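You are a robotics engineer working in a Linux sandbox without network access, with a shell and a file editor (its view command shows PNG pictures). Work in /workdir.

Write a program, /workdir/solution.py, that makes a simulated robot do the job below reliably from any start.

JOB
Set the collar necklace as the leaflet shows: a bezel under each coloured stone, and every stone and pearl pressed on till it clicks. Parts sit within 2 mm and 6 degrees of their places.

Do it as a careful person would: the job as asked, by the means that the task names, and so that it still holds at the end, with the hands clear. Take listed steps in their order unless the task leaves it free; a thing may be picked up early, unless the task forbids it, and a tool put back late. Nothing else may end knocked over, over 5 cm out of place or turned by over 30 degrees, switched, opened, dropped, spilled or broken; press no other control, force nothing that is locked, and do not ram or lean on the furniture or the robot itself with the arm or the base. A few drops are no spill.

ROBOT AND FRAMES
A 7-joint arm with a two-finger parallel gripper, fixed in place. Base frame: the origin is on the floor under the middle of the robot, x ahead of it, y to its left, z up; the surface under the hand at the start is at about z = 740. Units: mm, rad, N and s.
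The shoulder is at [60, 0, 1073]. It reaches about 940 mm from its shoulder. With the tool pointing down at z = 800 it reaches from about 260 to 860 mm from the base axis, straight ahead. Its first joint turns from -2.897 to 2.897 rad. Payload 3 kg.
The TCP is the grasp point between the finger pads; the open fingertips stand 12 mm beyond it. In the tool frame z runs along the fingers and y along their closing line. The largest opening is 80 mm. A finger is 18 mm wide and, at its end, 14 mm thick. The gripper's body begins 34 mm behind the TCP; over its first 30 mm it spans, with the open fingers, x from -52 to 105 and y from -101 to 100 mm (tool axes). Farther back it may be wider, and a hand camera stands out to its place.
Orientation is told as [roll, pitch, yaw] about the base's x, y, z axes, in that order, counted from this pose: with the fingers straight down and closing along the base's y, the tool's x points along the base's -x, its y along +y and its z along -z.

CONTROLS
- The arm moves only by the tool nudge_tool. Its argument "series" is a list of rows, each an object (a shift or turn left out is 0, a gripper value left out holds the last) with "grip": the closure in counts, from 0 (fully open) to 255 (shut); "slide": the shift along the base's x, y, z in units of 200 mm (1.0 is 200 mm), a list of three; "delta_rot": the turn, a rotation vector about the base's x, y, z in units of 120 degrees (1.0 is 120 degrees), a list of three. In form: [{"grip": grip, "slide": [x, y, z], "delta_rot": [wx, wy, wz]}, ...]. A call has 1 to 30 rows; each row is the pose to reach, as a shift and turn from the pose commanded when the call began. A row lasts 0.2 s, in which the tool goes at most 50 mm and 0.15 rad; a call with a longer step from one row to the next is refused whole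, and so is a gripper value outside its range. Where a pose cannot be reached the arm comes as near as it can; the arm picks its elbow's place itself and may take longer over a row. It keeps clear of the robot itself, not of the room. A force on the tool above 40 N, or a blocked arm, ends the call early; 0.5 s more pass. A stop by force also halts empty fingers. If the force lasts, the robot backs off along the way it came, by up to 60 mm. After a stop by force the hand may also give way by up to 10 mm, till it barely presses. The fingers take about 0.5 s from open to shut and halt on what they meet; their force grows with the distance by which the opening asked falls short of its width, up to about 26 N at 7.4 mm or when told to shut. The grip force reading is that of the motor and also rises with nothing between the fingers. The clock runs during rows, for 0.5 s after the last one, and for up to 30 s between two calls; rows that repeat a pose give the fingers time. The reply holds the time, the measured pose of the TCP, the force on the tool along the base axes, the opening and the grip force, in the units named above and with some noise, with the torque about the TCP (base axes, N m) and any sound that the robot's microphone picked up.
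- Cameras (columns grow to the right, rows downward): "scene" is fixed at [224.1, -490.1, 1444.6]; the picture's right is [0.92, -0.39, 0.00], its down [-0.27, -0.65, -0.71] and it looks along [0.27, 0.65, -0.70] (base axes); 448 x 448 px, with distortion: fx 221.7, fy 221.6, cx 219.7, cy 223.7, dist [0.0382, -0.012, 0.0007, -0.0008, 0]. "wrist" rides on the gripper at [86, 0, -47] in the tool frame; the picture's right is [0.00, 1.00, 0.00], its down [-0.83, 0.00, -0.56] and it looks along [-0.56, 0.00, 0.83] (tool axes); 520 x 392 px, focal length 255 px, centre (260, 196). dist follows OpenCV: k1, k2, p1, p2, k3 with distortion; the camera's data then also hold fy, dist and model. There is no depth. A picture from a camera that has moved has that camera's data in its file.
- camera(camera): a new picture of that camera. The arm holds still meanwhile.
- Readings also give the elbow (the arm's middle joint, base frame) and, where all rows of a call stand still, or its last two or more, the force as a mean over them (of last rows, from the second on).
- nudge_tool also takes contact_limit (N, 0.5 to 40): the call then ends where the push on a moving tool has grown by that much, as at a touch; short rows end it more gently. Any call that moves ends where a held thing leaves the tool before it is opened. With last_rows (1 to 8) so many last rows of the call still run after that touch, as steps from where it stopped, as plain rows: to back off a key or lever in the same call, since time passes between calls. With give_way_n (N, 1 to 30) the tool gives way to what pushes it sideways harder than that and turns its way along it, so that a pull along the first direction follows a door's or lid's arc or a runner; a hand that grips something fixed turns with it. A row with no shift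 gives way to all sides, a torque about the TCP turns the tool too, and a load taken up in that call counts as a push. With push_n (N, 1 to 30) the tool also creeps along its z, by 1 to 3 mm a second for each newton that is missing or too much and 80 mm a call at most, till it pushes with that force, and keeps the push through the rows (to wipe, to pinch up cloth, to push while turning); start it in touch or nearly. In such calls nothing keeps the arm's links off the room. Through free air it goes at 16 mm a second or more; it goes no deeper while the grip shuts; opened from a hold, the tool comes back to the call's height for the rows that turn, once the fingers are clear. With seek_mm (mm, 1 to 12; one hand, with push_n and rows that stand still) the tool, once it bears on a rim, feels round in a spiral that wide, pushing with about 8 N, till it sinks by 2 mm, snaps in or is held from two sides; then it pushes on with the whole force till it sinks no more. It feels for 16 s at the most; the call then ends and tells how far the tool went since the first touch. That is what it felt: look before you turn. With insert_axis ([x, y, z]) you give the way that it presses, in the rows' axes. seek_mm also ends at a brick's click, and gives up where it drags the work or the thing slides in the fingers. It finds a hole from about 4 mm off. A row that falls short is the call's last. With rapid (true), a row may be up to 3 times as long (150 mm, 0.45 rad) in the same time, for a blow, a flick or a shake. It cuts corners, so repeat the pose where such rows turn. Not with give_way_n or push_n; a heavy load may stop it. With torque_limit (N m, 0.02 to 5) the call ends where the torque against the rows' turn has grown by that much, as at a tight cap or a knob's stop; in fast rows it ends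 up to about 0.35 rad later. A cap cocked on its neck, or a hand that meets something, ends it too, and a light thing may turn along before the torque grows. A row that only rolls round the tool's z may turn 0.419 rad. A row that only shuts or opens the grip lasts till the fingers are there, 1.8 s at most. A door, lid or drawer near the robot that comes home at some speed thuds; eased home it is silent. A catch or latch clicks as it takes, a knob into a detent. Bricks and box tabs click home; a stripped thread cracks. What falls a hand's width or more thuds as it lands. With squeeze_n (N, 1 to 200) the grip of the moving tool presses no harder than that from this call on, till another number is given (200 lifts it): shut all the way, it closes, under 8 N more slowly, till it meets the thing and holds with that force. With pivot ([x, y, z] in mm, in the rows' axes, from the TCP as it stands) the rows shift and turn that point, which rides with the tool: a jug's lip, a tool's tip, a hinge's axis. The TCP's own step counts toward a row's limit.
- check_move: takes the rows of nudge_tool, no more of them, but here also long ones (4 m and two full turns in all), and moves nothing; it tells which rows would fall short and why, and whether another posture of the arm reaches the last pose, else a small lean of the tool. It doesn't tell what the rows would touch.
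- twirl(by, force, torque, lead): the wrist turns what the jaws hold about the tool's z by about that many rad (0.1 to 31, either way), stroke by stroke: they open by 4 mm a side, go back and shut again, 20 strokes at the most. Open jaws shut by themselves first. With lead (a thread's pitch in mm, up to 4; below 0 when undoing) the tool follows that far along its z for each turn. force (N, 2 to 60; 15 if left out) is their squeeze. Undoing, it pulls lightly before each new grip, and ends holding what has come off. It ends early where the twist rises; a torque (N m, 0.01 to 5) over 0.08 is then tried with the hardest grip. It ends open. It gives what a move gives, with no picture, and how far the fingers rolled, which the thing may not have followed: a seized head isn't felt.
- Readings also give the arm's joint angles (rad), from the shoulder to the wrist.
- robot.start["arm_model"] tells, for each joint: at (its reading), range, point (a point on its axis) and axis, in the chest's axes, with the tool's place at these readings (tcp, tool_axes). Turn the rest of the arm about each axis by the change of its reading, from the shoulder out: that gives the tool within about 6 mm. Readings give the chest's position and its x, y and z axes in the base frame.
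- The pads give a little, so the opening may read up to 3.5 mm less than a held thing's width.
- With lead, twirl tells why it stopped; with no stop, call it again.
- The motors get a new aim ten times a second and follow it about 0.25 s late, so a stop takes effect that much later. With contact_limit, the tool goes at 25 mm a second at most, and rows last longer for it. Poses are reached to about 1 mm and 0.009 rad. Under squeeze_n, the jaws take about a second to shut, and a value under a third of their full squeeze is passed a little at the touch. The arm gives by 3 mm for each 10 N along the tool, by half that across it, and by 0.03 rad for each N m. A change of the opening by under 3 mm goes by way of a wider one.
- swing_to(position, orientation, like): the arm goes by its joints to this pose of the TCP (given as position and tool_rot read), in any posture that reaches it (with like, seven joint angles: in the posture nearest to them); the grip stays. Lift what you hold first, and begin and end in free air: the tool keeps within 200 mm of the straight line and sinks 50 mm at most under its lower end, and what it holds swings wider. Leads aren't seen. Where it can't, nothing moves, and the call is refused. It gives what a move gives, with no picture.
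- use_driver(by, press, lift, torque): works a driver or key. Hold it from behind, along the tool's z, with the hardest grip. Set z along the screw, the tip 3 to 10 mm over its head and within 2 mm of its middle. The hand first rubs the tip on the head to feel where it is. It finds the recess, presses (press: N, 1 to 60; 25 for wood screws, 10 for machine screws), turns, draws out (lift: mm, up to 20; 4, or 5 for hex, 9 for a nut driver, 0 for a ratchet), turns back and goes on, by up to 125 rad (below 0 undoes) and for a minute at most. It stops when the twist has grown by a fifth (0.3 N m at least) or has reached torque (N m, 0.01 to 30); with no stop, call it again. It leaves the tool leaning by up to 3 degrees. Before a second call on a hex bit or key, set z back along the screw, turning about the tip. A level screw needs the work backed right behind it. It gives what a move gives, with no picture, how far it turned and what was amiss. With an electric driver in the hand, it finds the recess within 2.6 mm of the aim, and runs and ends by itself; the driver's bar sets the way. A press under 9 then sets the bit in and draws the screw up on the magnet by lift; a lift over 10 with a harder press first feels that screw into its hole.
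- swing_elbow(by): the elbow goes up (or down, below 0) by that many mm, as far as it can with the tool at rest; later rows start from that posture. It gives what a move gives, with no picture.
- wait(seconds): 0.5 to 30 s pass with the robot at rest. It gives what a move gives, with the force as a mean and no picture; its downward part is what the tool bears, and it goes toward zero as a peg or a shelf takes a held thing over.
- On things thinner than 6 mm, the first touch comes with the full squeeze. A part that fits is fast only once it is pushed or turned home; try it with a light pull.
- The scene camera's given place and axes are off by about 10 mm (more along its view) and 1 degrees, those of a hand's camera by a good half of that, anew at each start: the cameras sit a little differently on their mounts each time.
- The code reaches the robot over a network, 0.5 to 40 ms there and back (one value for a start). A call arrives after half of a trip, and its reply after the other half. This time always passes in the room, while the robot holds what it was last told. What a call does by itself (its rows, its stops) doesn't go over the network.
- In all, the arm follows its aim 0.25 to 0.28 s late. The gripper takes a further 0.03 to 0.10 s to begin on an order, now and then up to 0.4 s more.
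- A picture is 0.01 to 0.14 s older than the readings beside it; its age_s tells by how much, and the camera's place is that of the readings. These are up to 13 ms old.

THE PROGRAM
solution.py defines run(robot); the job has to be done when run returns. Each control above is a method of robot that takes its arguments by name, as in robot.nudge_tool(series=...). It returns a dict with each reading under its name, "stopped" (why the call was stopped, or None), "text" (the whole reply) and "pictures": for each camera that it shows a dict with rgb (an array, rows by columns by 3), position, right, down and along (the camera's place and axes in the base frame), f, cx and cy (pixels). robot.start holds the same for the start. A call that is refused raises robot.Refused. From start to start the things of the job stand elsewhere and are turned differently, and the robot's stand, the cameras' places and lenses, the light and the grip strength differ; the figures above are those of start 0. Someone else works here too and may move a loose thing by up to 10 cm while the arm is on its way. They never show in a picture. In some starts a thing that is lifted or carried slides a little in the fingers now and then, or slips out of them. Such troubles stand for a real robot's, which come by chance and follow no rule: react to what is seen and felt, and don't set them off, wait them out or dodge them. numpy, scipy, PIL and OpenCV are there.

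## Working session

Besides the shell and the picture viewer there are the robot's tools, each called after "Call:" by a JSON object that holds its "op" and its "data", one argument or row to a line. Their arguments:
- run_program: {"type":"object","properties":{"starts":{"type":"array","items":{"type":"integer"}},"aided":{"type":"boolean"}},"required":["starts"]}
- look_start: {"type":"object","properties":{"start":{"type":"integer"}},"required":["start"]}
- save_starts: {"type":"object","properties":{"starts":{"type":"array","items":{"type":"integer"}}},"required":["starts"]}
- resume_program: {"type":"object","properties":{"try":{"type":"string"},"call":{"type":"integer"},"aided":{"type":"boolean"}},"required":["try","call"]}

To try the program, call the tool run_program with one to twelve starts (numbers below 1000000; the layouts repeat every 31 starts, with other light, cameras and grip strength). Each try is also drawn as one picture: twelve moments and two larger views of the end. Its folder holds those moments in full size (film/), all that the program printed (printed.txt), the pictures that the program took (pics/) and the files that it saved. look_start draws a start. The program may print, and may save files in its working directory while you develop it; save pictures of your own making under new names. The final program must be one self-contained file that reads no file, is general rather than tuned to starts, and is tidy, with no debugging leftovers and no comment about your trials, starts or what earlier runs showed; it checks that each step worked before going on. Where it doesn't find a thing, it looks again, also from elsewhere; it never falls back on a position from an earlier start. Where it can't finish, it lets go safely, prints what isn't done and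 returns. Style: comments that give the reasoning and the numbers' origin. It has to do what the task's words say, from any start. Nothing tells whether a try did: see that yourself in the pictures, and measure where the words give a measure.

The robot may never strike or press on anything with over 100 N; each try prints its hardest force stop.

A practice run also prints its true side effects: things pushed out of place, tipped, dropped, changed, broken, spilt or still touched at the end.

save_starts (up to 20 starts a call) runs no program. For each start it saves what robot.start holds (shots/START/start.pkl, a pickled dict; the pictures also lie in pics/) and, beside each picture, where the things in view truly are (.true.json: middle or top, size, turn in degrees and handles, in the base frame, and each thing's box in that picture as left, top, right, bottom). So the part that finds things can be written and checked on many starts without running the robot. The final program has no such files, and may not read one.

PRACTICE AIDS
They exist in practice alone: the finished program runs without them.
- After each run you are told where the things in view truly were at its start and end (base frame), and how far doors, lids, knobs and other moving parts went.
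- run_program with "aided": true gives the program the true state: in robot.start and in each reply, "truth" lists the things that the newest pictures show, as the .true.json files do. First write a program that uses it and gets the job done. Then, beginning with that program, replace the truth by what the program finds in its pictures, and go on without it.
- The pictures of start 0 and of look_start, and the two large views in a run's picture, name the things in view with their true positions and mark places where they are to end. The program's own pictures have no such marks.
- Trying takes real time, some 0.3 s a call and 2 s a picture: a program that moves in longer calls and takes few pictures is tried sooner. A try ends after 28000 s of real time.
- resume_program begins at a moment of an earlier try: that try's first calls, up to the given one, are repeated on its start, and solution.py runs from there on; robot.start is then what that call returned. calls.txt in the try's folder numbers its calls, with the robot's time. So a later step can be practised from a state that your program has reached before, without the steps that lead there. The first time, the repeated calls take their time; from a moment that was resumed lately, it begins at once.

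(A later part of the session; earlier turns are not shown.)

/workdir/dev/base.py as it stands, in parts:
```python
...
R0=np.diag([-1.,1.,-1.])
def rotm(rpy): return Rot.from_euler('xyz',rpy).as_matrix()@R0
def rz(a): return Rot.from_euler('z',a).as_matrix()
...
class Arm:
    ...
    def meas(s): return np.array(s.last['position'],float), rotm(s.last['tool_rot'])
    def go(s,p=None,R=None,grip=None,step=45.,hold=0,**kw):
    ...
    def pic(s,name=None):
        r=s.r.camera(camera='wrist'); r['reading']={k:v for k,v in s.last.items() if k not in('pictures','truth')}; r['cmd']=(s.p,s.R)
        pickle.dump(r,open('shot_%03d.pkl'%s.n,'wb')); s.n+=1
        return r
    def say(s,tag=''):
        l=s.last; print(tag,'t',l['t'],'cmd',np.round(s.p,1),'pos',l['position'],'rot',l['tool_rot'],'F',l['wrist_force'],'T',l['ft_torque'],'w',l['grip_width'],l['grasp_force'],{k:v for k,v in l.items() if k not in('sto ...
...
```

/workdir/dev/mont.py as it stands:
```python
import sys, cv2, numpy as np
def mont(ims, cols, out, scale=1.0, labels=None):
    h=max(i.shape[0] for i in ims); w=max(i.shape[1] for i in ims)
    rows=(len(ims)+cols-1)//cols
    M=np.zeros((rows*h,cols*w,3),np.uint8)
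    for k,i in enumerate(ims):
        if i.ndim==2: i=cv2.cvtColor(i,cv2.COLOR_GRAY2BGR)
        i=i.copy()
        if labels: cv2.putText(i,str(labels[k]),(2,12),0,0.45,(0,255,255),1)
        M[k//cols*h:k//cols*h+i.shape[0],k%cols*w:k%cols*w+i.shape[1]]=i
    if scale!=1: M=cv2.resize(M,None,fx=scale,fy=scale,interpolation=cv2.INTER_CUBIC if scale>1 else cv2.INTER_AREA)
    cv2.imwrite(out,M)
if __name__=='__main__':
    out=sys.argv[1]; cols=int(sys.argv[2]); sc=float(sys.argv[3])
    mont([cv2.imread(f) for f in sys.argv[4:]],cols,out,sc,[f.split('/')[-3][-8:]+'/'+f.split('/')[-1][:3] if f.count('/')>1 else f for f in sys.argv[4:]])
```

View /workdir/view/a.png

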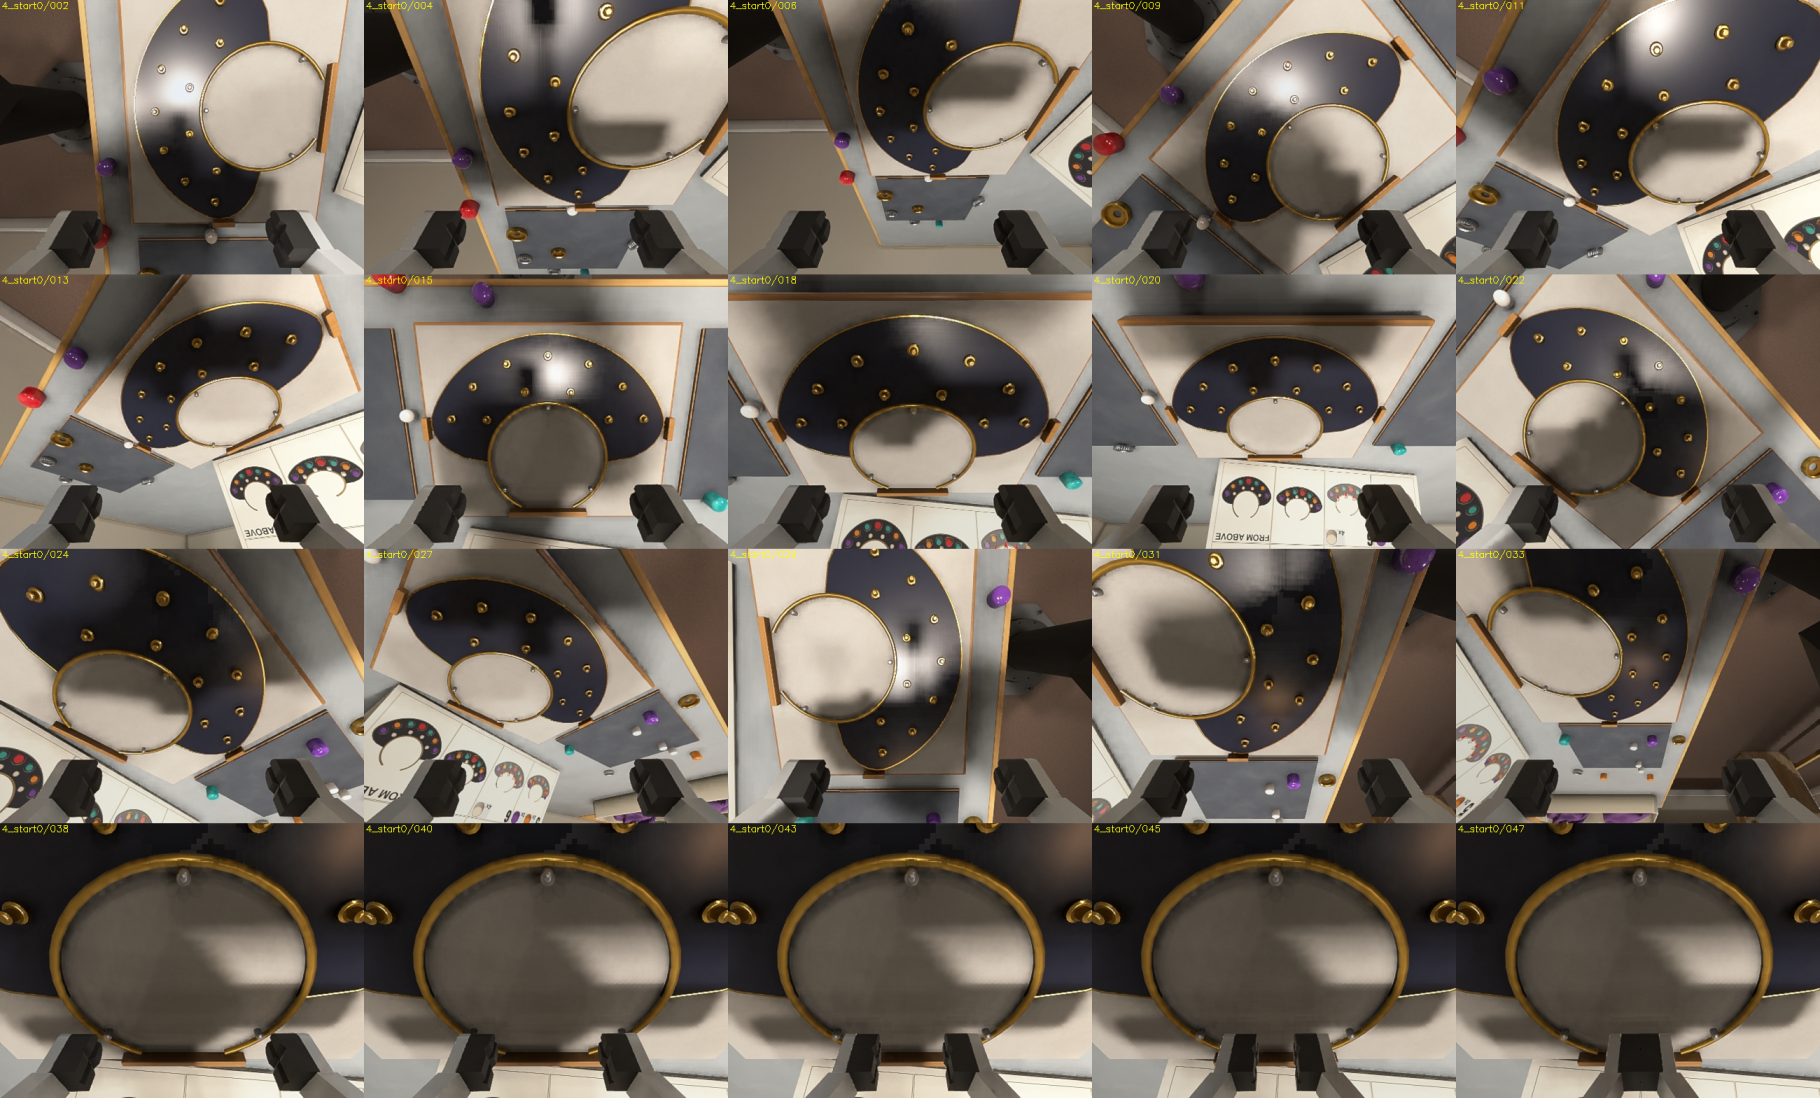

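```bash
cd /workdir; cat > dev/cal1.py <<'E'
import sys; sys.path.insert(0,'dev')
from base import *
from scipy.optimize import least_squares
from scipy import ndimage as ndi
S=[pickle.load(open(f'runs/004_start0/shot_{i:03d}.pkl','rb')) for i in range(15)]
def cam(r,x):
    p=r['pictures']['wrist']; R=np.array([p['right'],p['down'],p['along']]).T
    U,_,V=np.linalg.svd(R); R=U@V
    return p['position']+R@x[:3], R@Rot.from_rotvec(x[3:6]).as_matrix(), p['f']*(1+x[6]), x[7]
def proj(c,X):
    q=(X-c[0])@c[1]; n=q[...,:2]/q[...,2:]; n=n*(1+c[3]*(n**2).sum(-1,keepdims=True))
    return n*c[2]+[260,196]
by=np.radians(45); B=np.array([381,401,0.]); u=np.array([np.cos(by),np.sin(by),0]); v=np.array([-np.sin(by),np.cos(by),0])
def ortho(r,x,z,res=0.25):
    a,b=np.meshgrid(np.arange(-140,140,res),np.arange(-120,120,res))
    X=B+b[...,None]*u+a[...,None]*v+[0,0,z]
    m=proj(cam(r,x),X).astype(np.float32)
    return cv2.remap(r['pictures']['wrist']['rgb'],m[...,0],m[...,1],cv2.INTER_CUBIC)
if __name__=='__main__':
    for r in S[:3]:
        p=r['pictures']['wrist']; P=np.array(r['reading']['position']); R=rotm(r['reading']['tool_rot'])
        print((p['position']-P)@R, np.array([p['right'],p['down'],p['along']])@R)
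    im=ortho(S[6],np.zeros(8),767)
    g=im[...,0].astype(float)-im[...,2]
    lab,n=ndi.label(cv2.GaussianBlur(g,(0,0),4)>15)
    for i,s in enumerate(ndi.find_objects(lab)):
        m=lab==i+1
        if 300<m.sum()<3000:
            y,x=ndi.center_of_mass(m); print(round(y*.25-120,1),round(x*.25-140,1),m.sum())
E
python3 dev/cal1.py
```

```text
[ 8.56934180e+01  2.43604443e-02 -4.74201173e+01] [[ 3.87434161e-04  9.99996064e-01  1.29693703e-03]
 [-8.27067587e-01  1.06373865e-03 -5.61970405e-01]
 [-5.62040542e-01 -7.41329802e-04  8.27133907e-01]]
[ 85.79646759   0.20924784 -47.34323989] [[ 6.29160008e-04  9.99994025e-01  1.29746706e-03]
 [-8.27662224e-01  1.19623800e-03 -5.61192579e-01]
 [-5.61248359e-01 -7.53240370e-04  8.27651757e-01]]
[ 85.90450005  -0.12762136 -47.17478758] [[ 3.06208544e-04  1.00007686e+00  1.34083322e-03]
 [-8.26969082e-01  1.03834053e-03 -5.62243932e-01]
 [-5.62160420e-01 -9.80263684e-04  8.27065838e-01]]
-72.0 44.4 1893
-71.6 -43.5 1769
-48.3 82.9 1767
-47.3 -81.2 1716
-41.8 -24.3 1762
-12.2 109.8 1948
-11.2 70.2 1724
-11.0 -107.8 1684
-10.2 -68.0 1732
```

```bash
cd /workdir; cat > dev/cal2.py <<'E'
from cal1 import *
from mont import mont
half=[(-72,44),(-48,82),(-12,109),(-42,24),(-11,69)]
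ST=np.array([(-81,0)]+half+[(a,-b) for a,b in half],float)
def W(st,z): return B+st[:,:1]*u+st[:,1:2]*v+np.array([0,0,z])
def gold(rgb):
    f=cv2.GaussianBlur(rgb.astype(np.float32),(0,0),0.7)
    return (f[...,0]*.5+f[...,1]*.5-f[...,2])/(f.mean(2)+25)
def detect(r,x,X,win):
    g=gold(r['pictures']['wrist']['rgb']); c=cam(r,x); out=[]
    for k,P in enumerate(X):
        m=proj(c,P); d=(P-c[0])@c[1][:,2]; s=c[2]/d; h=int(win*s+3)
        i,j=int(round(m[1])),int(round(m[0]))
        if i-h<0 or j-h<0 or i+h>=392 or j+h>=520: continue
        p=g[i-h:i+h+1,j-h:j+h+1]; lo=np.percentile(p,25); hi=np.percentile(p,96)
        if hi-lo<0.3: continue
        q=cv2.resize(p,None,fx=4,fy=4,interpolation=cv2.INTER_CUBIC)
        lab,n=ndi.label(ndi.binary_fill_holes(q>lo+(hi-lo)*.45))
        best=None
        for l in range(1,n+1):
            mm=lab==l
            if mm[0].any() or mm[-1].any() or mm[:,0].any() or mm[:,-1].any(): continue
            A=mm.sum()/16/s/s
            if A<30: continue
            y,xx=ndi.center_of_mass(mm); best=(k,j-h+(xx+.5)/4-.5,i-h+(y+.5)/4-.5,A)
        if best: out.append(best)
    return out
x=np.zeros(8); X=W(ST,768)
for it,win in enumerate((13,10,9)):
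    D=[detect(r,x,X,win) for r in S]
    def res(p):
        XX=p[8:].reshape(-1,3)
        e=[(proj(cam(r,p[:8]),XX[[int(d[0]) for d in dd]])-np.array(dd)[:,1:3]).ravel() for r,dd in zip(S,D) if dd]
        return np.concatenate(e)
    o=least_squares(res,np.r_[x,X.ravel()],loss='soft_l1',f_scale=.5,x_scale='jac')
    x=o.x[:8]; X=o.x[8:].reshape(-1,3)
    sd=np.sqrt(np.diag(np.linalg.inv(o.jac.T@o.jac)))*np.std(o.fun)
    print([len(d) for d in D],'rms',np.std(o.fun),np.median(abs(o.fun)),x.round(4),sd[:8].round(4))
print(np.c_[(X-B)@u,(X-B)@v,X[:,2]].round(2))
for r,dd in zip(S,D):
    if dd:
        e=proj(cam(r,x),X[[int(d[0]) for d in dd]])-np.array(dd)[:,1:3]; print(e.mean(0).round(2),e.std(0).round(2),np.median(np.array(dd)[:,3]).round())
np.save('dev/x0.npy',x); np.save('dev/X0.npy',X)
im=ortho(S[6],x,766); cv2.imwrite('view/a.png',im[::-1,::-1,::-1])
E
PYTHONPATH=dev python3 dev/cal2.py
```

```text
Traceback (most recent call last):
  File "/workdir/dev/cal2.py", line 1, in <module>
    from cal1 import *
  File "/workdir/dev/cal1.py", line 2, in <module>
    from base import *
  File "/workdir/dev/base.py", line 1, in <module>
    import numpy as np, cv2, json, pickle
ModuleNotFoundError: No module named 'cv2'
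```

View /workdir/view/a.png

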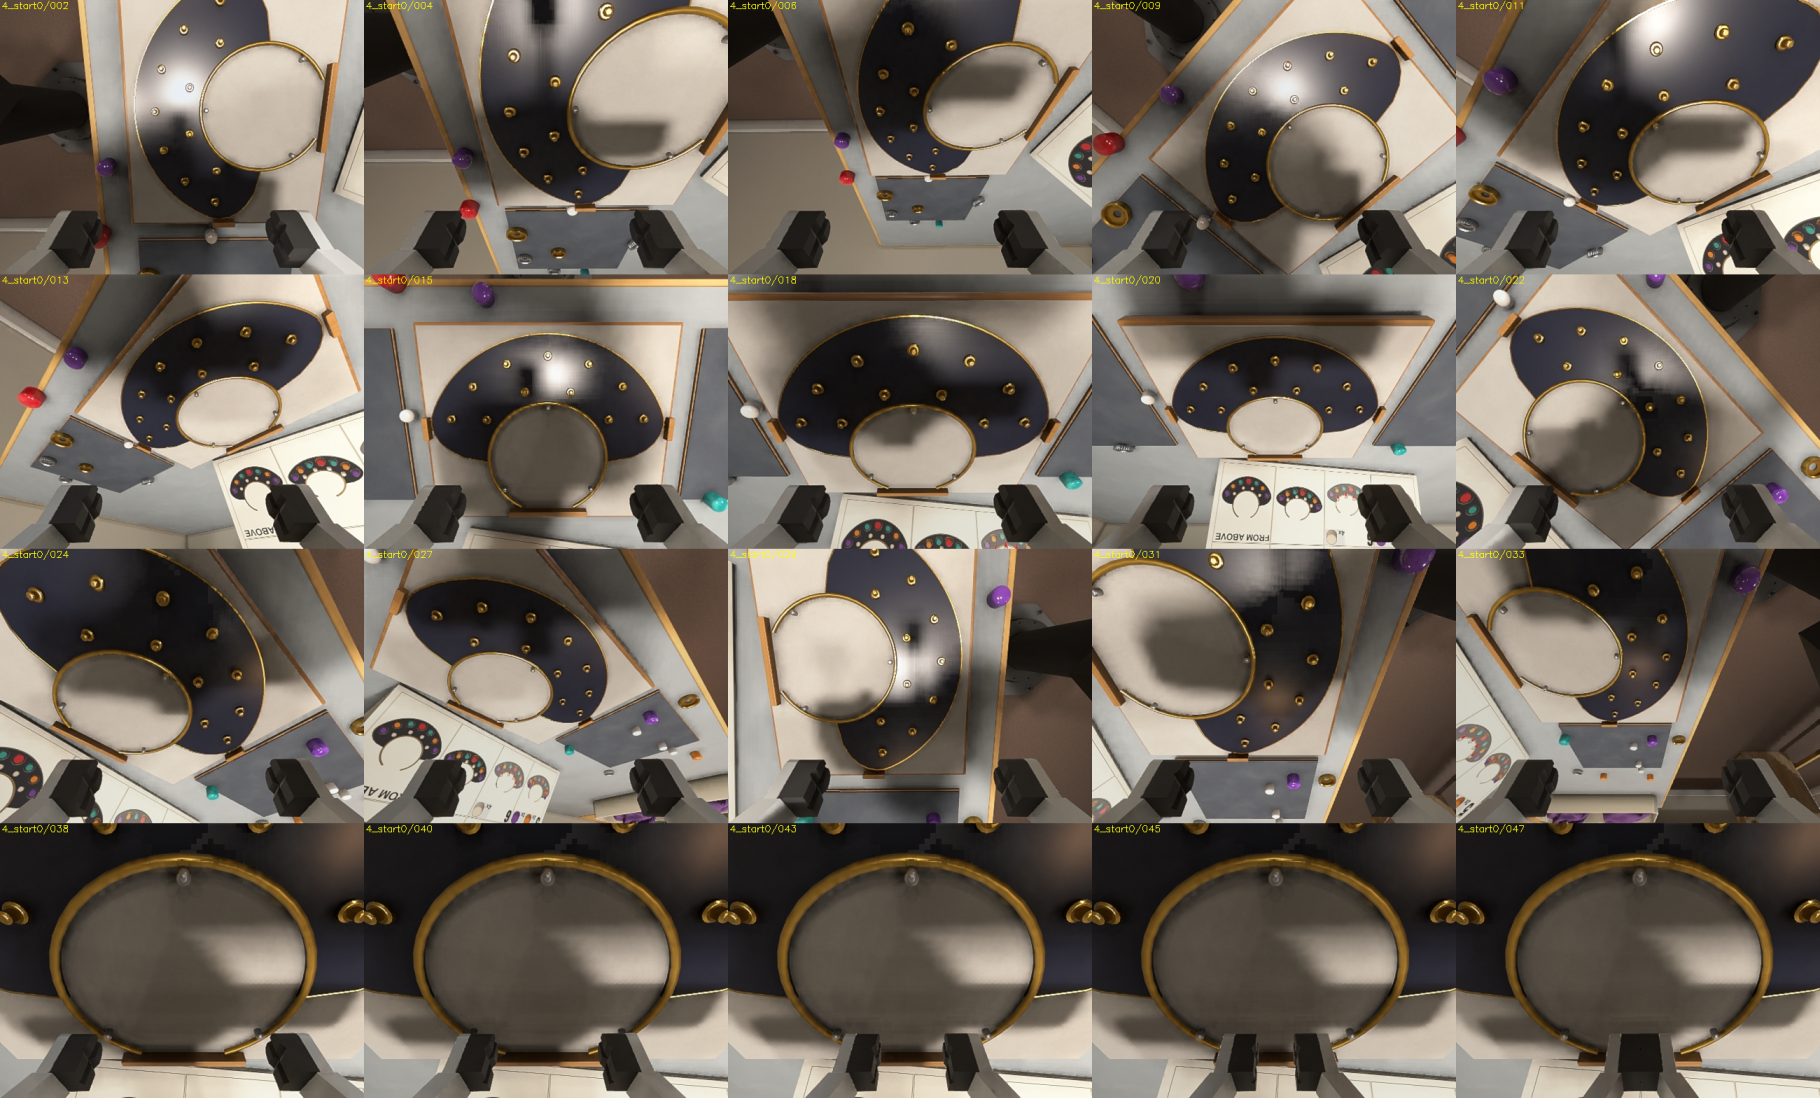

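```bash
cd /workdir; python3 dev/cal2.py
```

```text
[6, 8, 10, 8, 10, 11, 9, 11, 11, 10, 11, 11, 7, 8, 10] rms 0.34864385865234676 0.1926861417178145 [-1.04780e+00 -6.10100e-01  1.36851e+01 -5.70000e-03  2.60000e-03
 -8.00000e-04  2.10000e-03 -3.00000e-04] [0.1671 0.1792 0.6819 0.001  0.0012 0.0025 0.0049 0.0055]
[7, 8, 10, 8, 10, 11, 9, 11, 11, 10, 11, 11, 7, 8, 10] rms 0.30492782887558356 0.18628973728920073 [-1.07150e+00 -5.76900e-01  1.36506e+01 -5.70000e-03  2.70000e-03
 -6.00000e-04  2.20000e-03 -5.00000e-04] [0.1463 0.1556 0.5844 0.0008 0.001  0.0022 0.0042 0.0047]
[7, 8, 10, 8, 10, 11, 9, 11, 11, 10, 11, 11, 7, 8, 10] rms 0.30397275297373083 0.18509185085498814 [-1.07740e+00 -5.75500e-01  1.36187e+01 -5.70000e-03  2.80000e-03
 -6.00000e-04  2.30000e-03 -4.00000e-04] [0.1457 0.1549 0.5821 0.0008 0.001  0.0022 0.0042 0.0047]
[[-7.5300e+01 -3.0000e-02  7.6764e+02]
 [-6.7790e+01  4.0950e+01  7.6778e+02]
 [-4.5880e+01  7.6310e+01  7.6805e+02]
 [-1.2540e+01  1.0115e+02  7.6821e+02]
 [-4.0040e+01  2.3570e+01  7.6785e+02]
 [-1.1410e+01  6.4750e+01  7.6800e+02]
 [-6.7220e+01 -4.0880e+01  7.6771e+02]
 [-4.4810e+01 -7.5780e+01  7.6801e+02]
 [-1.1160e+01 -1.0005e+02  7.6823e+02]
 [-3.9840e+01 -2.3080e+01  7.6759e+02]
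 [-1.0520e+01 -6.3630e+01  7.6815e+02]]
[0.2  0.26] [0.16 0.12] 82.0
[-0.38 -0.33] [0.11 0.28] 79.0
[0.03 0.06] [0.15 0.35] 84.0
[0.05 0.11] [0.13 0.12] 85.0
[-0.21 -0.24] [0.24 0.2 ] 81.0
[0.17 0.24] [0.17 0.26] 85.0
[0.13 0.16] [0.3  0.09] 81.0
[0.16 0.15] [0.15 0.24] 81.0
[-0.02  0.02] [0.11 0.16] 81.0
[-0.06 -0.23] [0.31 0.18] 81.0
[-0.06 -0.15] [0.25 0.13] 80.0
[ 0.19 -0.07] [0.24 0.19] 82.0
[-0.32  0.3 ] [0.44 0.27] 80.0
[ 0.18 -0.33] [0.16 0.24] 78.0
[-0.2   0.23] [0.1  0.54] 81.0
```

```bash
cd /workdir; cat > dev/cal3.py <<'E'
exec(open('dev/cal2.py').read().split("print(np.c_")[0].replace("print([len","(  [len"))
def pat(p):
    a=np.array([0,1,2,3])*p[5]; 
    an=np.r_[a,p[7],p[8],-a[1:],-p[7],-p[8]]; r=np.r_[[p[4]]*4,p[6],p[6],[p[4]]*3,p[6],p[6]]
    return np.c_[p[0]+r*np.cos(p[3]+np.pi-an),p[1]+r*np.sin(p[3]+np.pi-an),np.full(11,p[2])]
def res(p):
    XX=pat(p[6:]); xx=np.r_[p[:6],0,0]
    return np.concatenate([(proj(cam(r,xx),XX[[int(d[0]) for d in dd]])-np.array(dd)[:,1:3]).ravel() for r,dd in zip(S,D) if dd])
c=B+36*u
o=least_squares(res,np.r_[x[:6],c[:2],768,by,111.5,.375,79.6,.297,.937],loss='soft_l1',f_scale=.5,x_scale='jac')
np.set_printoptions(suppress=True)
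print(np.std(o.fun),o.x[:6].round(4),o.x[6:9],np.degrees(o.x[[9,11,13,14]]),o.x[[10,12]], (np.r_[o.x[6:8],0]-B)@u)
x=np.r_[o.x[:6],0,0]; np.save('dev/x0.npy',x); np.save('dev/X0.npy',pat(o.x[6:]))
import cal1
cal1.B=np.r_[o.x[6:8],0]-36*u
ims=np.median([ortho(S[k],x,766.5) for k in (0,3,6,9,12)],0).astype(np.uint8)
im=cv2.resize(ims[::-1,::-1,::-1],None,fx=.75,fy=.75,interpolation=cv2.INTER_AREA).copy()
im=(255*(im/255.)**.7).astype(np.uint8)
for k in range(-140,141,20):
    cv2.line(im,(int((140-k)*3),0),(int((140-k)*3),719),(0,255,0),1) if k%40==0 else 0
    if k%40==0: cv2.putText(im,str(k),(int((140-k)*3),12),0,.4,(0,0,255))
for k in range(-160,81,40):
    y=int((120-(k+36))*3); cv2.line(im,(0,y),(839,y),(0,255,0),1); cv2.putText(im,str(k),(0,y-2),0,.4,(0,0,255))
cv2.imwrite('view/a.png',im)
E
python3 dev/cal3.py
```

```text
0.3204531838764678 [-1.0229 -0.3628 13.7337 -0.0048  0.0026 -0.0015] [406.09206202 427.34711441 767.94920974] [45.4584825  21.5071249  17.00553861 53.71670946] [111.70930285  79.82106001] 36.37299047562531
```

View /workdir/view/a.png

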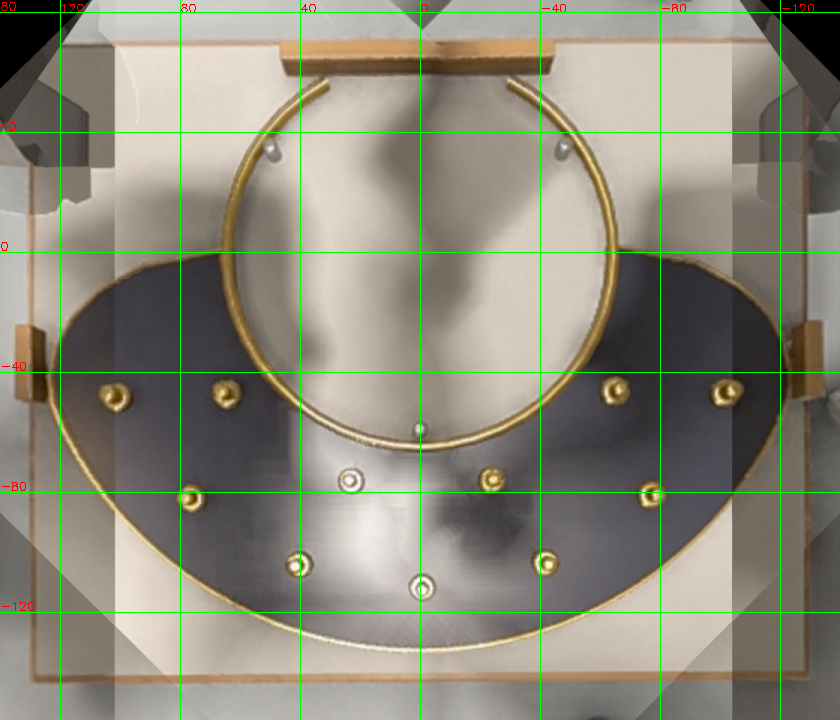

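```bash
cd /workdir; cat >> dev/base.py <<'E'
def trim(a,p,R,tol=.25,n=5,verbose=True):
    for k in range(n):
        m,M=a.meas(); e=np.array(p)-m; w=Rot.from_matrix(R@M.T).as_rotvec()
        if verbose: print('   err',e.round(1),w.round(3))
        if np.linalg.norm(e)<tol and np.linalg.norm(w)<.004: break
        a.go(a.p+e,Rot.from_rotvec(w).as_matrix()@a.R)
def cnt(w): return int(round(255*(1-w/80)))
def tr(r,names):
    for t in r['truth']:
        if any(n in t['name'] for n in names): print('   TRUE',t['name'],t['centre'],t['tilt'],t['yaw'],t['foot_top_z'])
def near(r,p):
    t=min((t for t in r['truth'] if 'snap' in t['name'] or 'bezel' in t['name']),key=lambda t:np.linalg.norm(np.array(t['centre'])-p))
    print('   TRUE',t['name'],t['centre'],t['tilt'],t['yaw'],t['foot_top_z'])
E
cat dev/base.py > solution.py; cat >> solution.py <<'E'
O=np.array([406.09,427.35,0]); BY=np.radians(45.46)
def stud(r,deg):
    a=BY+np.pi-np.radians(deg); return O+r*np.array([np.cos(a),np.sin(a),0])
def run(robot):
    a=Arm(robot)
    def fetch(P,tipz,w,yaw):
        R=rz(yaw)@R0
        a.go([P[0],P[1],840],R,grip=cnt(w+16)); 
        a.go([P[0],P[1],tipz+12+20]); trim(a,[P[0],P[1],tipz+32],R); a.pic()
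        a.go(a.p-[0,0,20],step=10); trim(a,[P[0],P[1],tipz+12],R); a.say('down'); a.pic()
        a.go(grip=255,hold=3); a.say('shut')
        a.go(a.p+[0,0,70]); a.say('lifted'); near(a.pic(),a.p)
    def over(S,z,yaw):
        R=rz(yaw)@R0
        a.go([S[0],S[1],830],R); a.go([S[0],S[1],z]); trim(a,[S[0],S[1],z],R); a.say('over'); near(a.pic(),a.p)
    fetch([474,173],747.5,34,BY)
    S=stud(111.7,0); over(S,791,BY-np.pi/2)
    for k in range(8):
        a.go(a.p-[0,0,2],contact_limit=4); a.say('d')
        if a.last['stopped']: break
    near(a.pic(),a.p)
    a.go(grip=cnt(40),hold=2); a.say('open'); a.go(a.p+[0,0,40]); near(a.pic(),S+[0,0,770])
    a.go(a.p+[0,0,30])
    fetch([385,177],747,26,BY)
    over(S,798,BY-np.pi/2)
    for k in range(10):
        a.go(a.p-[0,0,1.5],contact_limit=4); a.say('d')
        if a.last['stopped']: break
    near(a.pic(),a.p)
    for k in range(8):
        a.go(a.p-[0,0,1],hold=2); a.say('press')
        if a.last['stopped'] or a.last['wrist_force'][2]>25: break
    near(a.pic(),a.p)
    a.go(a.p+[0,0,1],grip=cnt(34),hold=2); a.say('open'); a.go(a.p+[0,0,40]); r=a.pic(); tr(r,['large'])
    a.go(a.p+[0,0,30])
E
```

```text
(no output)
```

Call:
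{"op": "run_program", "data": {
  "starts": [0],
  "aided": true
}}

```text
start 0: the program ran to its end; ended at 68 s after 83 calls; force stops 0; side effects: none; picture: runs/005_start0/film.png
truly, at the start (base frame, mm): bezel middle [637.0, 100.0, 744.0], turned 79.0 degrees; bezel middle [571.0, 175.0, 750.0], turned 33.0 degrees; large bezel middle [474.0, 173.0, 750.0], turned 26.0 degrees; bezel middle [642.0, 290.0, 748.0], turned 47.0 degrees; bezel middle [127.0, 471.0, 744.0], turned 114.0 degrees; bezel middle [543.0, 113.0, 750.0], turned 51.0 degrees; snap stone middle [302.0, 619.0, 755.0], turned -64.0 degrees; large snap stone middle [385.0, 177.0, 749.0], turned 15.0 degrees; snap stone middle [690.0, 142.0, 749.0], turned 110.0 degrees; snap stone middle [330.0, 256.0, 749.0], turned -107.0 degrees; snap pearl middle [487.0, 279.0, 748.0], turned -26.0 degrees; collar necklace middle [381.0, 401.0, 769.0], turned -45.0 degrees; setting block middle [382.0, 403.0, 756.0], turned -45.0 degrees; leaflet middle [513.0, 656.0, 873.0], turned -55.0 degrees; bead board middle [184.0, 594.0, 743.0], turned -45.0 degrees; bead board middle [573.0, 205.0, 743.0], turned -45.0 degrees
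truly, at the end (base frame, mm): bezel middle [637.0, 100.0, 744.0], turned 79.0 degrees; bezel middle [571.0, 175.0, 750.0], turned 33.0 degrees; large bezel middle [328.0, 348.0, 770.0], turned -63.0 degrees; bezel middle [642.0, 290.0, 748.0], turned 47.0 degrees; bezel middle [543.0, 113.0, 750.0], turned 51.0 degrees; large snap stone middle [328.0, 348.0, 779.0], turned -75.0 degrees; snap stone middle [330.0, 256.0, 749.0], turned -107.0 degrees; collar necklace middle [381.0, 401.0, 769.0], turned -45.0 degrees; setting block middle [382.0, 403.0, 756.0], turned -45.0 degrees; bead board middle [573.0, 205.0, 743.0], turned -45.0 degrees; bead board middle [184.0, 594.0, 743.0], turned -45.0 degrees; white carton back bottom flap middle [393.0, 393.0, 546.0], turned to 0.0 degrees (shut 90.0, open 0.0); leaflet middle [513.0, 656.0, 873.0], turned -55.0 degrees; white carton front bottom flap middle [287.0, 499.0, 537.0], turned to 0.0 degrees (shut 90.0, open 0.0); white carton left bottom flap middle [265.0, 527.0, 543.0], turned to 0.0 degrees (shut 90.0, open 0.0)
truly, parts that move: white carton back bottom flap turns from 90 (shut) to 0 (open) degrees: 0 at the start, 0 to 0 on the way, 0 at the end; white carton front bottom flap turns from 90 (shut) to 0 (open) degrees: 0 at the start, 0 to 0 on the way, 0 at the end; white carton left bottom flap turns from 90 (shut) to 0 (open) degrees: 0 at the start, 0 to 0 on the way, 0 at the end; white carton right bottom flap turns from 90 (shut) to 0 (open) degrees: -0 at the start, -0 to -0 on the way, -0 at the end
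0] w 24.0 25.9 {}
d t 54.9 cmd [326.9 348.1 792.4] pos [326.2, 347.8, 792.3] rot [0.003, -0.005, -0.772] F [0.3, 0.2, 2.1] T [0.01, -0.03, 0.01] w 24.0 25.7 {}
STOP stopped in row 1: the force on the tool changed by as much as was asked; the commanded pose now lies on the row's line, as far along as the tool got
d t 56.0 cmd [326.9 348.  791.7] pos [326.9, 348.0, 791.7] rot [0.001, -0.005, -0.772] F [1.3, -0.2, 1.4] T [-0.02, -0.02, -0.01] w 24.0 25.9 {'stopped in row 1': "the force on the tool changed by as much as was asked; the commanded pose now lies on the row's line, as far along as the tool got"}
   TRUE large snap stone [327.0, 348.0, 782.0] 1 -75.0 [773.0, 791.0]
press t 57.1 cmd [326.9 348.  790.7] pos [327.0, 347.7, 791.7] rot [0.005, -0.006, -0.771] F [0.8, 1.7, 3.4] T [0.0, 0.0, -0.02] w 24.0 26.1 {'mean force': [0.93, 1.21, 2.87]}
press t 58.3 cmd [326.9 348.  789.7] pos [327.0, 347.7, 791.7] rot [0.005, -0.006, -0.771] F [1.8, 2.3, 3.4] T [0.03, -0.05, 0.02] w 24.0 26.1 {'mean force': [1.06, 1.26, 2.29]}
press t 59.4 cmd [326.9 348.  788.7] pos [326.9, 348.0, 789.2] rot [0.003, -0.006, -0.771] F [2.2, 0.1, 1.2] T [0.04, -0.05, 0.01] w 24.0 26.0 {'mean force': [2.0, 1.22, 1.24]}
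press t 60.5 cmd [326.9 348.  787.7] pos [327.0, 347.7, 789.1] rot [0.005, -0.006, -0.771] F [1.7, 2.2, 1.9] T [0.08, -0.03, -0.02] w 24.0 26.2 {'mean force': [1.99, 1.9, 2.76]}
press t 61.7 cmd [326.9 348.  786.7] pos [327.4, 348.0, 788.3] rot [0.002, -0.003, -0.772] F [3.2, 4.0, 0.0] T [-0.05, 0.06, 0.01] w 24.4 26.3 {'mean force': [3.38, 3.31, 1.08], 'heard': 'snap'}
press t 62.8 cmd [326.9 348.  785.7] pos [327.4, 348.0, 788.3] rot [0.002, -0.005, -0.772] F [4.8, 0.9, 2.2] T [-0.05, 0.07, 0.03] w 24.4 26.4 {'mean force': [4.35, 1.71, 2.71]}
press t 63.9 cmd [326.9 348.  784.7] pos [327.4, 348.0, 788.3] rot [0.002, -0.005, -0.772] F [4.0, 1.3, 5.1] T [-0.07, 0.05, 0.04] w 24.4 25.8 {'mean force': [3.56, 1.04, 5.69]}
press t 65.0 cmd [326.9 348.  783.7] pos [327.4, 348.0, 788.2] rot [0.003, -0.003, -0.772] F [3.5, 0.6, 8.3] T [-0.04, 0.02, 0.02] w 24.4 25.9 {'mean force': [2.97, 0.24, 8.35]}
   TRUE large snap stone [328.0, 348.0, 779.0] 0 -75.0 [769.0, 788.0]
open t 66.2 cmd [326.9 348.  784.7] pos [326.0, 348.1, 785.9] rot [0.003, -0.005, -0.772] F [0.3, -0.5, 0.1] T [0.0, 0.03, 0.0] w 34.2 0.1 {'mean force': [-0.25, -0.16, 1.08]}
   TRUE large bezel [328.0, 348.0, 770.0] 0 -63.0 [766.0, 774.0]
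   TRUE large snap stone [328.0, 348.0, 779.0] 0 -75.0 [769.0, 788.0]
```

```bash
cd /workdir; head -75 runs/005_start0/printed.txt | cut -c1-165; python3 dev/mont.py view/a.png 4 0.8 $(ls runs/005_start0/pics/*wrist.png | sed -n 2,21p)
```

```text
   err [ 0.8  0.7 -1.2] [-0.003 -0.    -0.001]
   err [-0.1 -0.5  0.8] [-0.003 -0.    -0.001]
   err [-0.8 -0.1 -0.5] [ 0.006 -0.003 -0.003]
   err [ 0.1 -0.7  0.6] [-0.002  0.001  0.007]
   err [ 0.4  0.3 -0.7] [-0.003 -0.    -0.001]
   err [0.7 1.6 1.1] [ 0.001  0.006 -0.003]
   err [-0.5  0.7 -0.2] [-0.001 -0.004 -0.003]
   err [ 0.1 -0.8 -0.1] [-0.001 -0.004 -0.003]
   err [ 0.1 -0.6  0.9] [0.002 0.005 0.006]
   err [-0.9 -0.1 -1.4] [ 0.002  0.005 -0.003]
down t 11.7 cmd [473.9 173.5 758.8] pos [474.1, 173.4, 758.8] rot [0.004, 0.001, 0.795] F [0.4, -0.7, -0.5] T [-0.04, -0.02, -0.01] w 49.9 0.1 {}
shut t 13.3 cmd [473.9 173.5 758.8] pos [474.2, 173.4, 758.8] rot [0.004, 0.001, 0.795] F [-0.3, -0.1, 0.0] T [0.03, -0.01, 0.01] w 32.9 25.6 {'mean force': [0.18, 0
lifted t 14.2 cmd [473.9 173.5 828.8] pos [472.1, 173.9, 830.4] rot [0.004, 0.0, 0.795] F [0.7, 0.3, -1.0] T [0.02, 0.01, 0.0] w 32.9 25.6 {}
   TRUE large bezel [472.0, 174.0, 822.0] 0 26.0 [818.0, 825.0]
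   err [-0.9 -0.8 -2.3] [ 0.002 -0.001  0.002]
   err [-0.1  1.1  0.3] [-0.005  0.002  0.001]
   err [ 0.6 -0.5  0.3] [ 0.004 -0.001  0.001]
   err [ 0.5 -0.5  0.2] [ 0.004 -0.001  0.001]
   err [-0.8  0.   1.2] [-0.005  0.002 -0.007]
over t 21.6 cmd [327.3 347.2 790.7] pos [327.0, 347.3, 790.9] rot [-0.003, -0.001, -0.778] F [0.6, -1.2, 0.0] T [0.02, -0.03, 0.02] w 32.9 26.1 {}
   TRUE large bezel [327.0, 347.0, 782.0] 0 -64.0 [778.0, 786.0]
d t 22.3 cmd [327.3 347.2 788.7] pos [327.0, 347.2, 789.6] rot [-0.003, -0.001, -0.778] F [0.1, 0.1, 0.5] T [0.01, -0.02, -0.03] w 32.9 26.1 {}
d t 23.0 cmd [327.3 347.2 786.7] pos [327.2, 347.2, 785.8] rot [-0.003, -0.001, -0.778] F [0.0, 0.2, -0.1] T [-0.01, 0.0, -0.02] w 32.9 25.9 {}
d t 23.8 cmd [327.3 347.2 784.7] pos [326.9, 347.2, 784.9] rot [-0.003, -0.001, -0.778] F [0.3, -0.7, -0.3] T [-0.02, 0.03, -0.01] w 32.9 26.1 {}
d t 24.5 cmd [327.3 347.2 782.7] pos [327.0, 347.4, 782.6] rot [-0.003, -0.001, -0.778] F [0.1, -0.6, 0.6] T [0.01, -0.03, -0.01] w 32.9 25.8 {}
d t 25.2 cmd [327.3 347.2 780.7] pos [326.6, 346.7, 780.9] rot [-0.002, -0.001, -0.778] F [-0.7, 0.1, 1.5] T [0.02, 0.03, -0.01] w 32.9 26.1 {}
d t 26.0 cmd [327.3 347.2 778.7] pos [327.1, 347.2, 780.2] rot [0.0, -0.002, -0.778] F [1.5, 0.8, 3.2] T [0.04, -0.04, 0.03] w 32.9 26.0 {}
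STOP stopped in row 1: the force on the tool changed by as much as was asked; the commanded pose now lies on the row's line, as far along as the tool got
d t 27.0 cmd [326.8 347.1 780.4] pos [326.8, 347.1, 780.4] rot [0.003, -0.002, -0.78] F [1.0, 1.4, 0.1] T [0.01, -0.02, -0.01] w 32.9 26.4 {'stopped in row 1': "the 
   TRUE large bezel [327.0, 347.0, 772.0] 0 -64.0 [768.0, 775.0]
open t 28.3 cmd [326.8 347.1 780.4] pos [326.2, 346.6, 780.2] rot [0.0, 0.002, -0.779] F [-0.7, 1.2, 0.0] T [0.0, 0.02, 0.03] w 40.0 0.1 {'mean force': [0.45, 0.32, 
   TRUE large bezel [327.0, 348.0, 770.0] 0 -63.0 [766.0, 774.0]
   err [-0.4 -0.9  1.7] [0.004 0.001 0.006]
   err [ 0.9  0.1 -0.4] [ 0.004  0.001 -0.005]
   err [-0.1  0.6 -0.3] [ 0.004  0.001 -0.005]
   err [-0.9  1.  -0.6] [-0.009 -0.004  0.006]
   err [-0.1 -0.1  0.2] [ 0.004  0.001 -0.003]
   err [ 0.1 -0.3  0.2] [ 0.004  0.001 -0.003]
   err [ 0.  -0.1  0. ] [-0.008 -0.004  0.006]
   err [ 0.5 -0.1 -1.2] [ 0.004  0.001 -0.003]
   err [ 0.3 -0.3  0.9] [ 0.004  0.001 -0.003]
   err [-0.5 -0.1 -0.1] [-0.005  0.005 -0.003]
down t 42.1 cmd [384.8 176.8 759.4] pos [385.0, 177.1, 758.8] rot [-0.004, 0.002, 0.787] F [0.4, 0.7, 0.2] T [-0.01, 0.0, 0.0] w 42.2 0.1 {}
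shut t 43.7 cmd [384.8 176.8 759.4] pos [384.9, 176.5, 759.2] rot [-0.004, 0.002, 0.787] F [-0.3, 0.6, -0.2] T [-0.02, 0.01, 0.01] w 24.0 26.2 {'mean force': [0.1, 0
lifted t 44.6 cmd [384.8 176.8 829.4] pos [385.0, 179.3, 827.1] rot [-0.004, 0.002, 0.787] F [-0.3, -0.4, 0.0] T [0.02, -0.01, 0.02] w 24.0 26.5 {}
   TRUE large snap stone [385.0, 179.0, 818.0] 0 15.0 [808.0, 827.0]
   err [-1.4  0.4  1.3] [ 0.005 -0.005  0.003]
   err [ 0.5  0.3 -0.1] [-0.002 -0.002  0.003]
   err [0.5 0.4 0. ] [-0.002 -0.002 -0.006]
   err [ 0.2 -0.5  0.2] [0.001 0.006 0.003]
   err [-0.9 -0.4 -1. ] [-0.003 -0.003  0.003]
over t 51.9 cmd [326.9 348.1 798.4] pos [327.1, 348.2, 797.6] rot [0.001, -0.005, -0.772] F [0.6, 0.0, -0.4] T [0.01, 0.04, -0.03] w 24.0 25.9 {}
   TRUE large snap stone [327.0, 348.0, 788.0] 1 -75.0 [779.0, 797.0]
d t 52.7 cmd [326.9 348.1 796.9] pos [326.5, 347.0, 796.6] rot [0.001, -0.005, -0.772] F [0.4, 0.0, -0.3] T [0.0, 0.0, -0.04] w 24.0 26.3 {}
d t 53.4 cmd [326.9 348.1 795.4] pos [325.4, 347.6, 795.3] rot [0.001, -0.005, -0.772] F [-0.7, 0.5, 0.2] T [0.01, 0.02, 0.0] w 24.0 26.3 {}
d t 54.1 cmd [326.9 348.1 793.9] pos [325.5, 347.5, 793.3] rot [0.001, -0.005, -0.772] F [0.5, 0.2, 0.2] T [-0.01, 0.0, 0.0] w 24.0 25.9 {}
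d t 54.9 cmd [326.9 348.1 792.4] pos [326.2, 347.8, 792.3] rot [0.003, -0.005, -0.772] F [0.3, 0.2, 2.1] T [0.01, -0.03, 0.01] w 24.0 25.7 {}
STOP stopped in row 1: the force on the tool changed by as much as was asked; the commanded pose now lies on the row's line, as far along as the tool got
d t 56.0 cmd [326.9 348.  791.7] pos [326.9, 348.0, 791.7] rot [0.001, -0.005, -0.772] F [1.3, -0.2, 1.4] T [-0.02, -0.02, -0.01] w 24.0 25.9 {'stopped in row 1': "t
   TRUE large snap stone [327.0, 348.0, 782.0] 1 -75.0 [773.0, 791.0]
press t 57.1 cmd [326.9 348.  790.7] pos [327.0, 347.7, 791.7] rot [0.005, -0.006, -0.771] F [0.8, 1.7, 3.4] T [0.0, 0.0, -0.02] w 24.0 26.1 {'mean force': [0.93, 1.
press t 58.3 cmd [326.9 348.  789.7] pos [327.0, 347.7, 791.7] rot [0.005, -0.006, -0.771] F [1.8, 2.3, 3.4] T [0.03, -0.05, 0.02] w 24.0 26.1 {'mean force': [1.06, 
press t 59.4 cmd [326.9 348.  788.7] pos [326.9, 348.0, 789.2] rot [0.003, -0.006, -0.771] F [2.2, 0.1, 1.2] T [0.04, -0.05, 0.01] w 24.0 26.0 {'mean force': [2.0, 1
press t 60.5 cmd [326.9 348.  787.7] pos [327.0, 347.7, 789.1] rot [0.005, -0.006, -0.771] F [1.7, 2.2, 1.9] T [0.08, -0.03, -0.02] w 24.0 26.2 {'mean force': [1.99,
press t 61.7 cmd [326.9 348.  786.7] pos [327.4, 348.0, 788.3] rot [0.002, -0.003, -0.772] F [3.2, 4.0, 0.0] T [-0.05, 0.06, 0.01] w 24.4 26.3 {'mean force': [3.38, 
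press t 62.8 cmd [326.9 348.  785.7] pos [327.4, 348.0, 788.3] rot [0.002, -0.005, -0.772] F [4.8, 0.9, 2.2] T [-0.05, 0.07, 0.03] w 24.4 26.4 {'mean force': [4.35, 
press t 63.9 cmd [326.9 348.  784.7] pos [327.4, 348.0, 788.3] rot [0.002, -0.005, -0.772] F [4.0, 1.3, 5.1] T [-0.07, 0.05, 0.04] w 24.4 25.8 {'mean force': [3.56, 
press t 65.0 cmd [326.9 348.  783.7] pos [327.4, 348.0, 788.2] rot [0.003, -0.003, -0.772] F [3.5, 0.6, 8.3] T [-0.04, 0.02, 0.02] w 24.4 25.9 {'mean force': [2.97, 
   TRUE large snap stone [328.0, 348.0, 779.0] 0 -75.0 [769.0, 788.0]
open t 66.2 cmd [326.9 348.  784.7] pos [326.0, 348.1, 785.9] rot [0.003, -0.005, -0.772] F [0.3, -0.5, 0.1] T [0.0, 0.03, 0.0] w 34.2 0.1 {'mean force': [-0.25, -0.
   TRUE large bezel [328.0, 348.0, 770.0] 0 -63.0 [766.0, 774.0]
   TRUE large snap stone [328.0, 348.0, 779.0] 0 -75.0 [769.0, 788.0]
```

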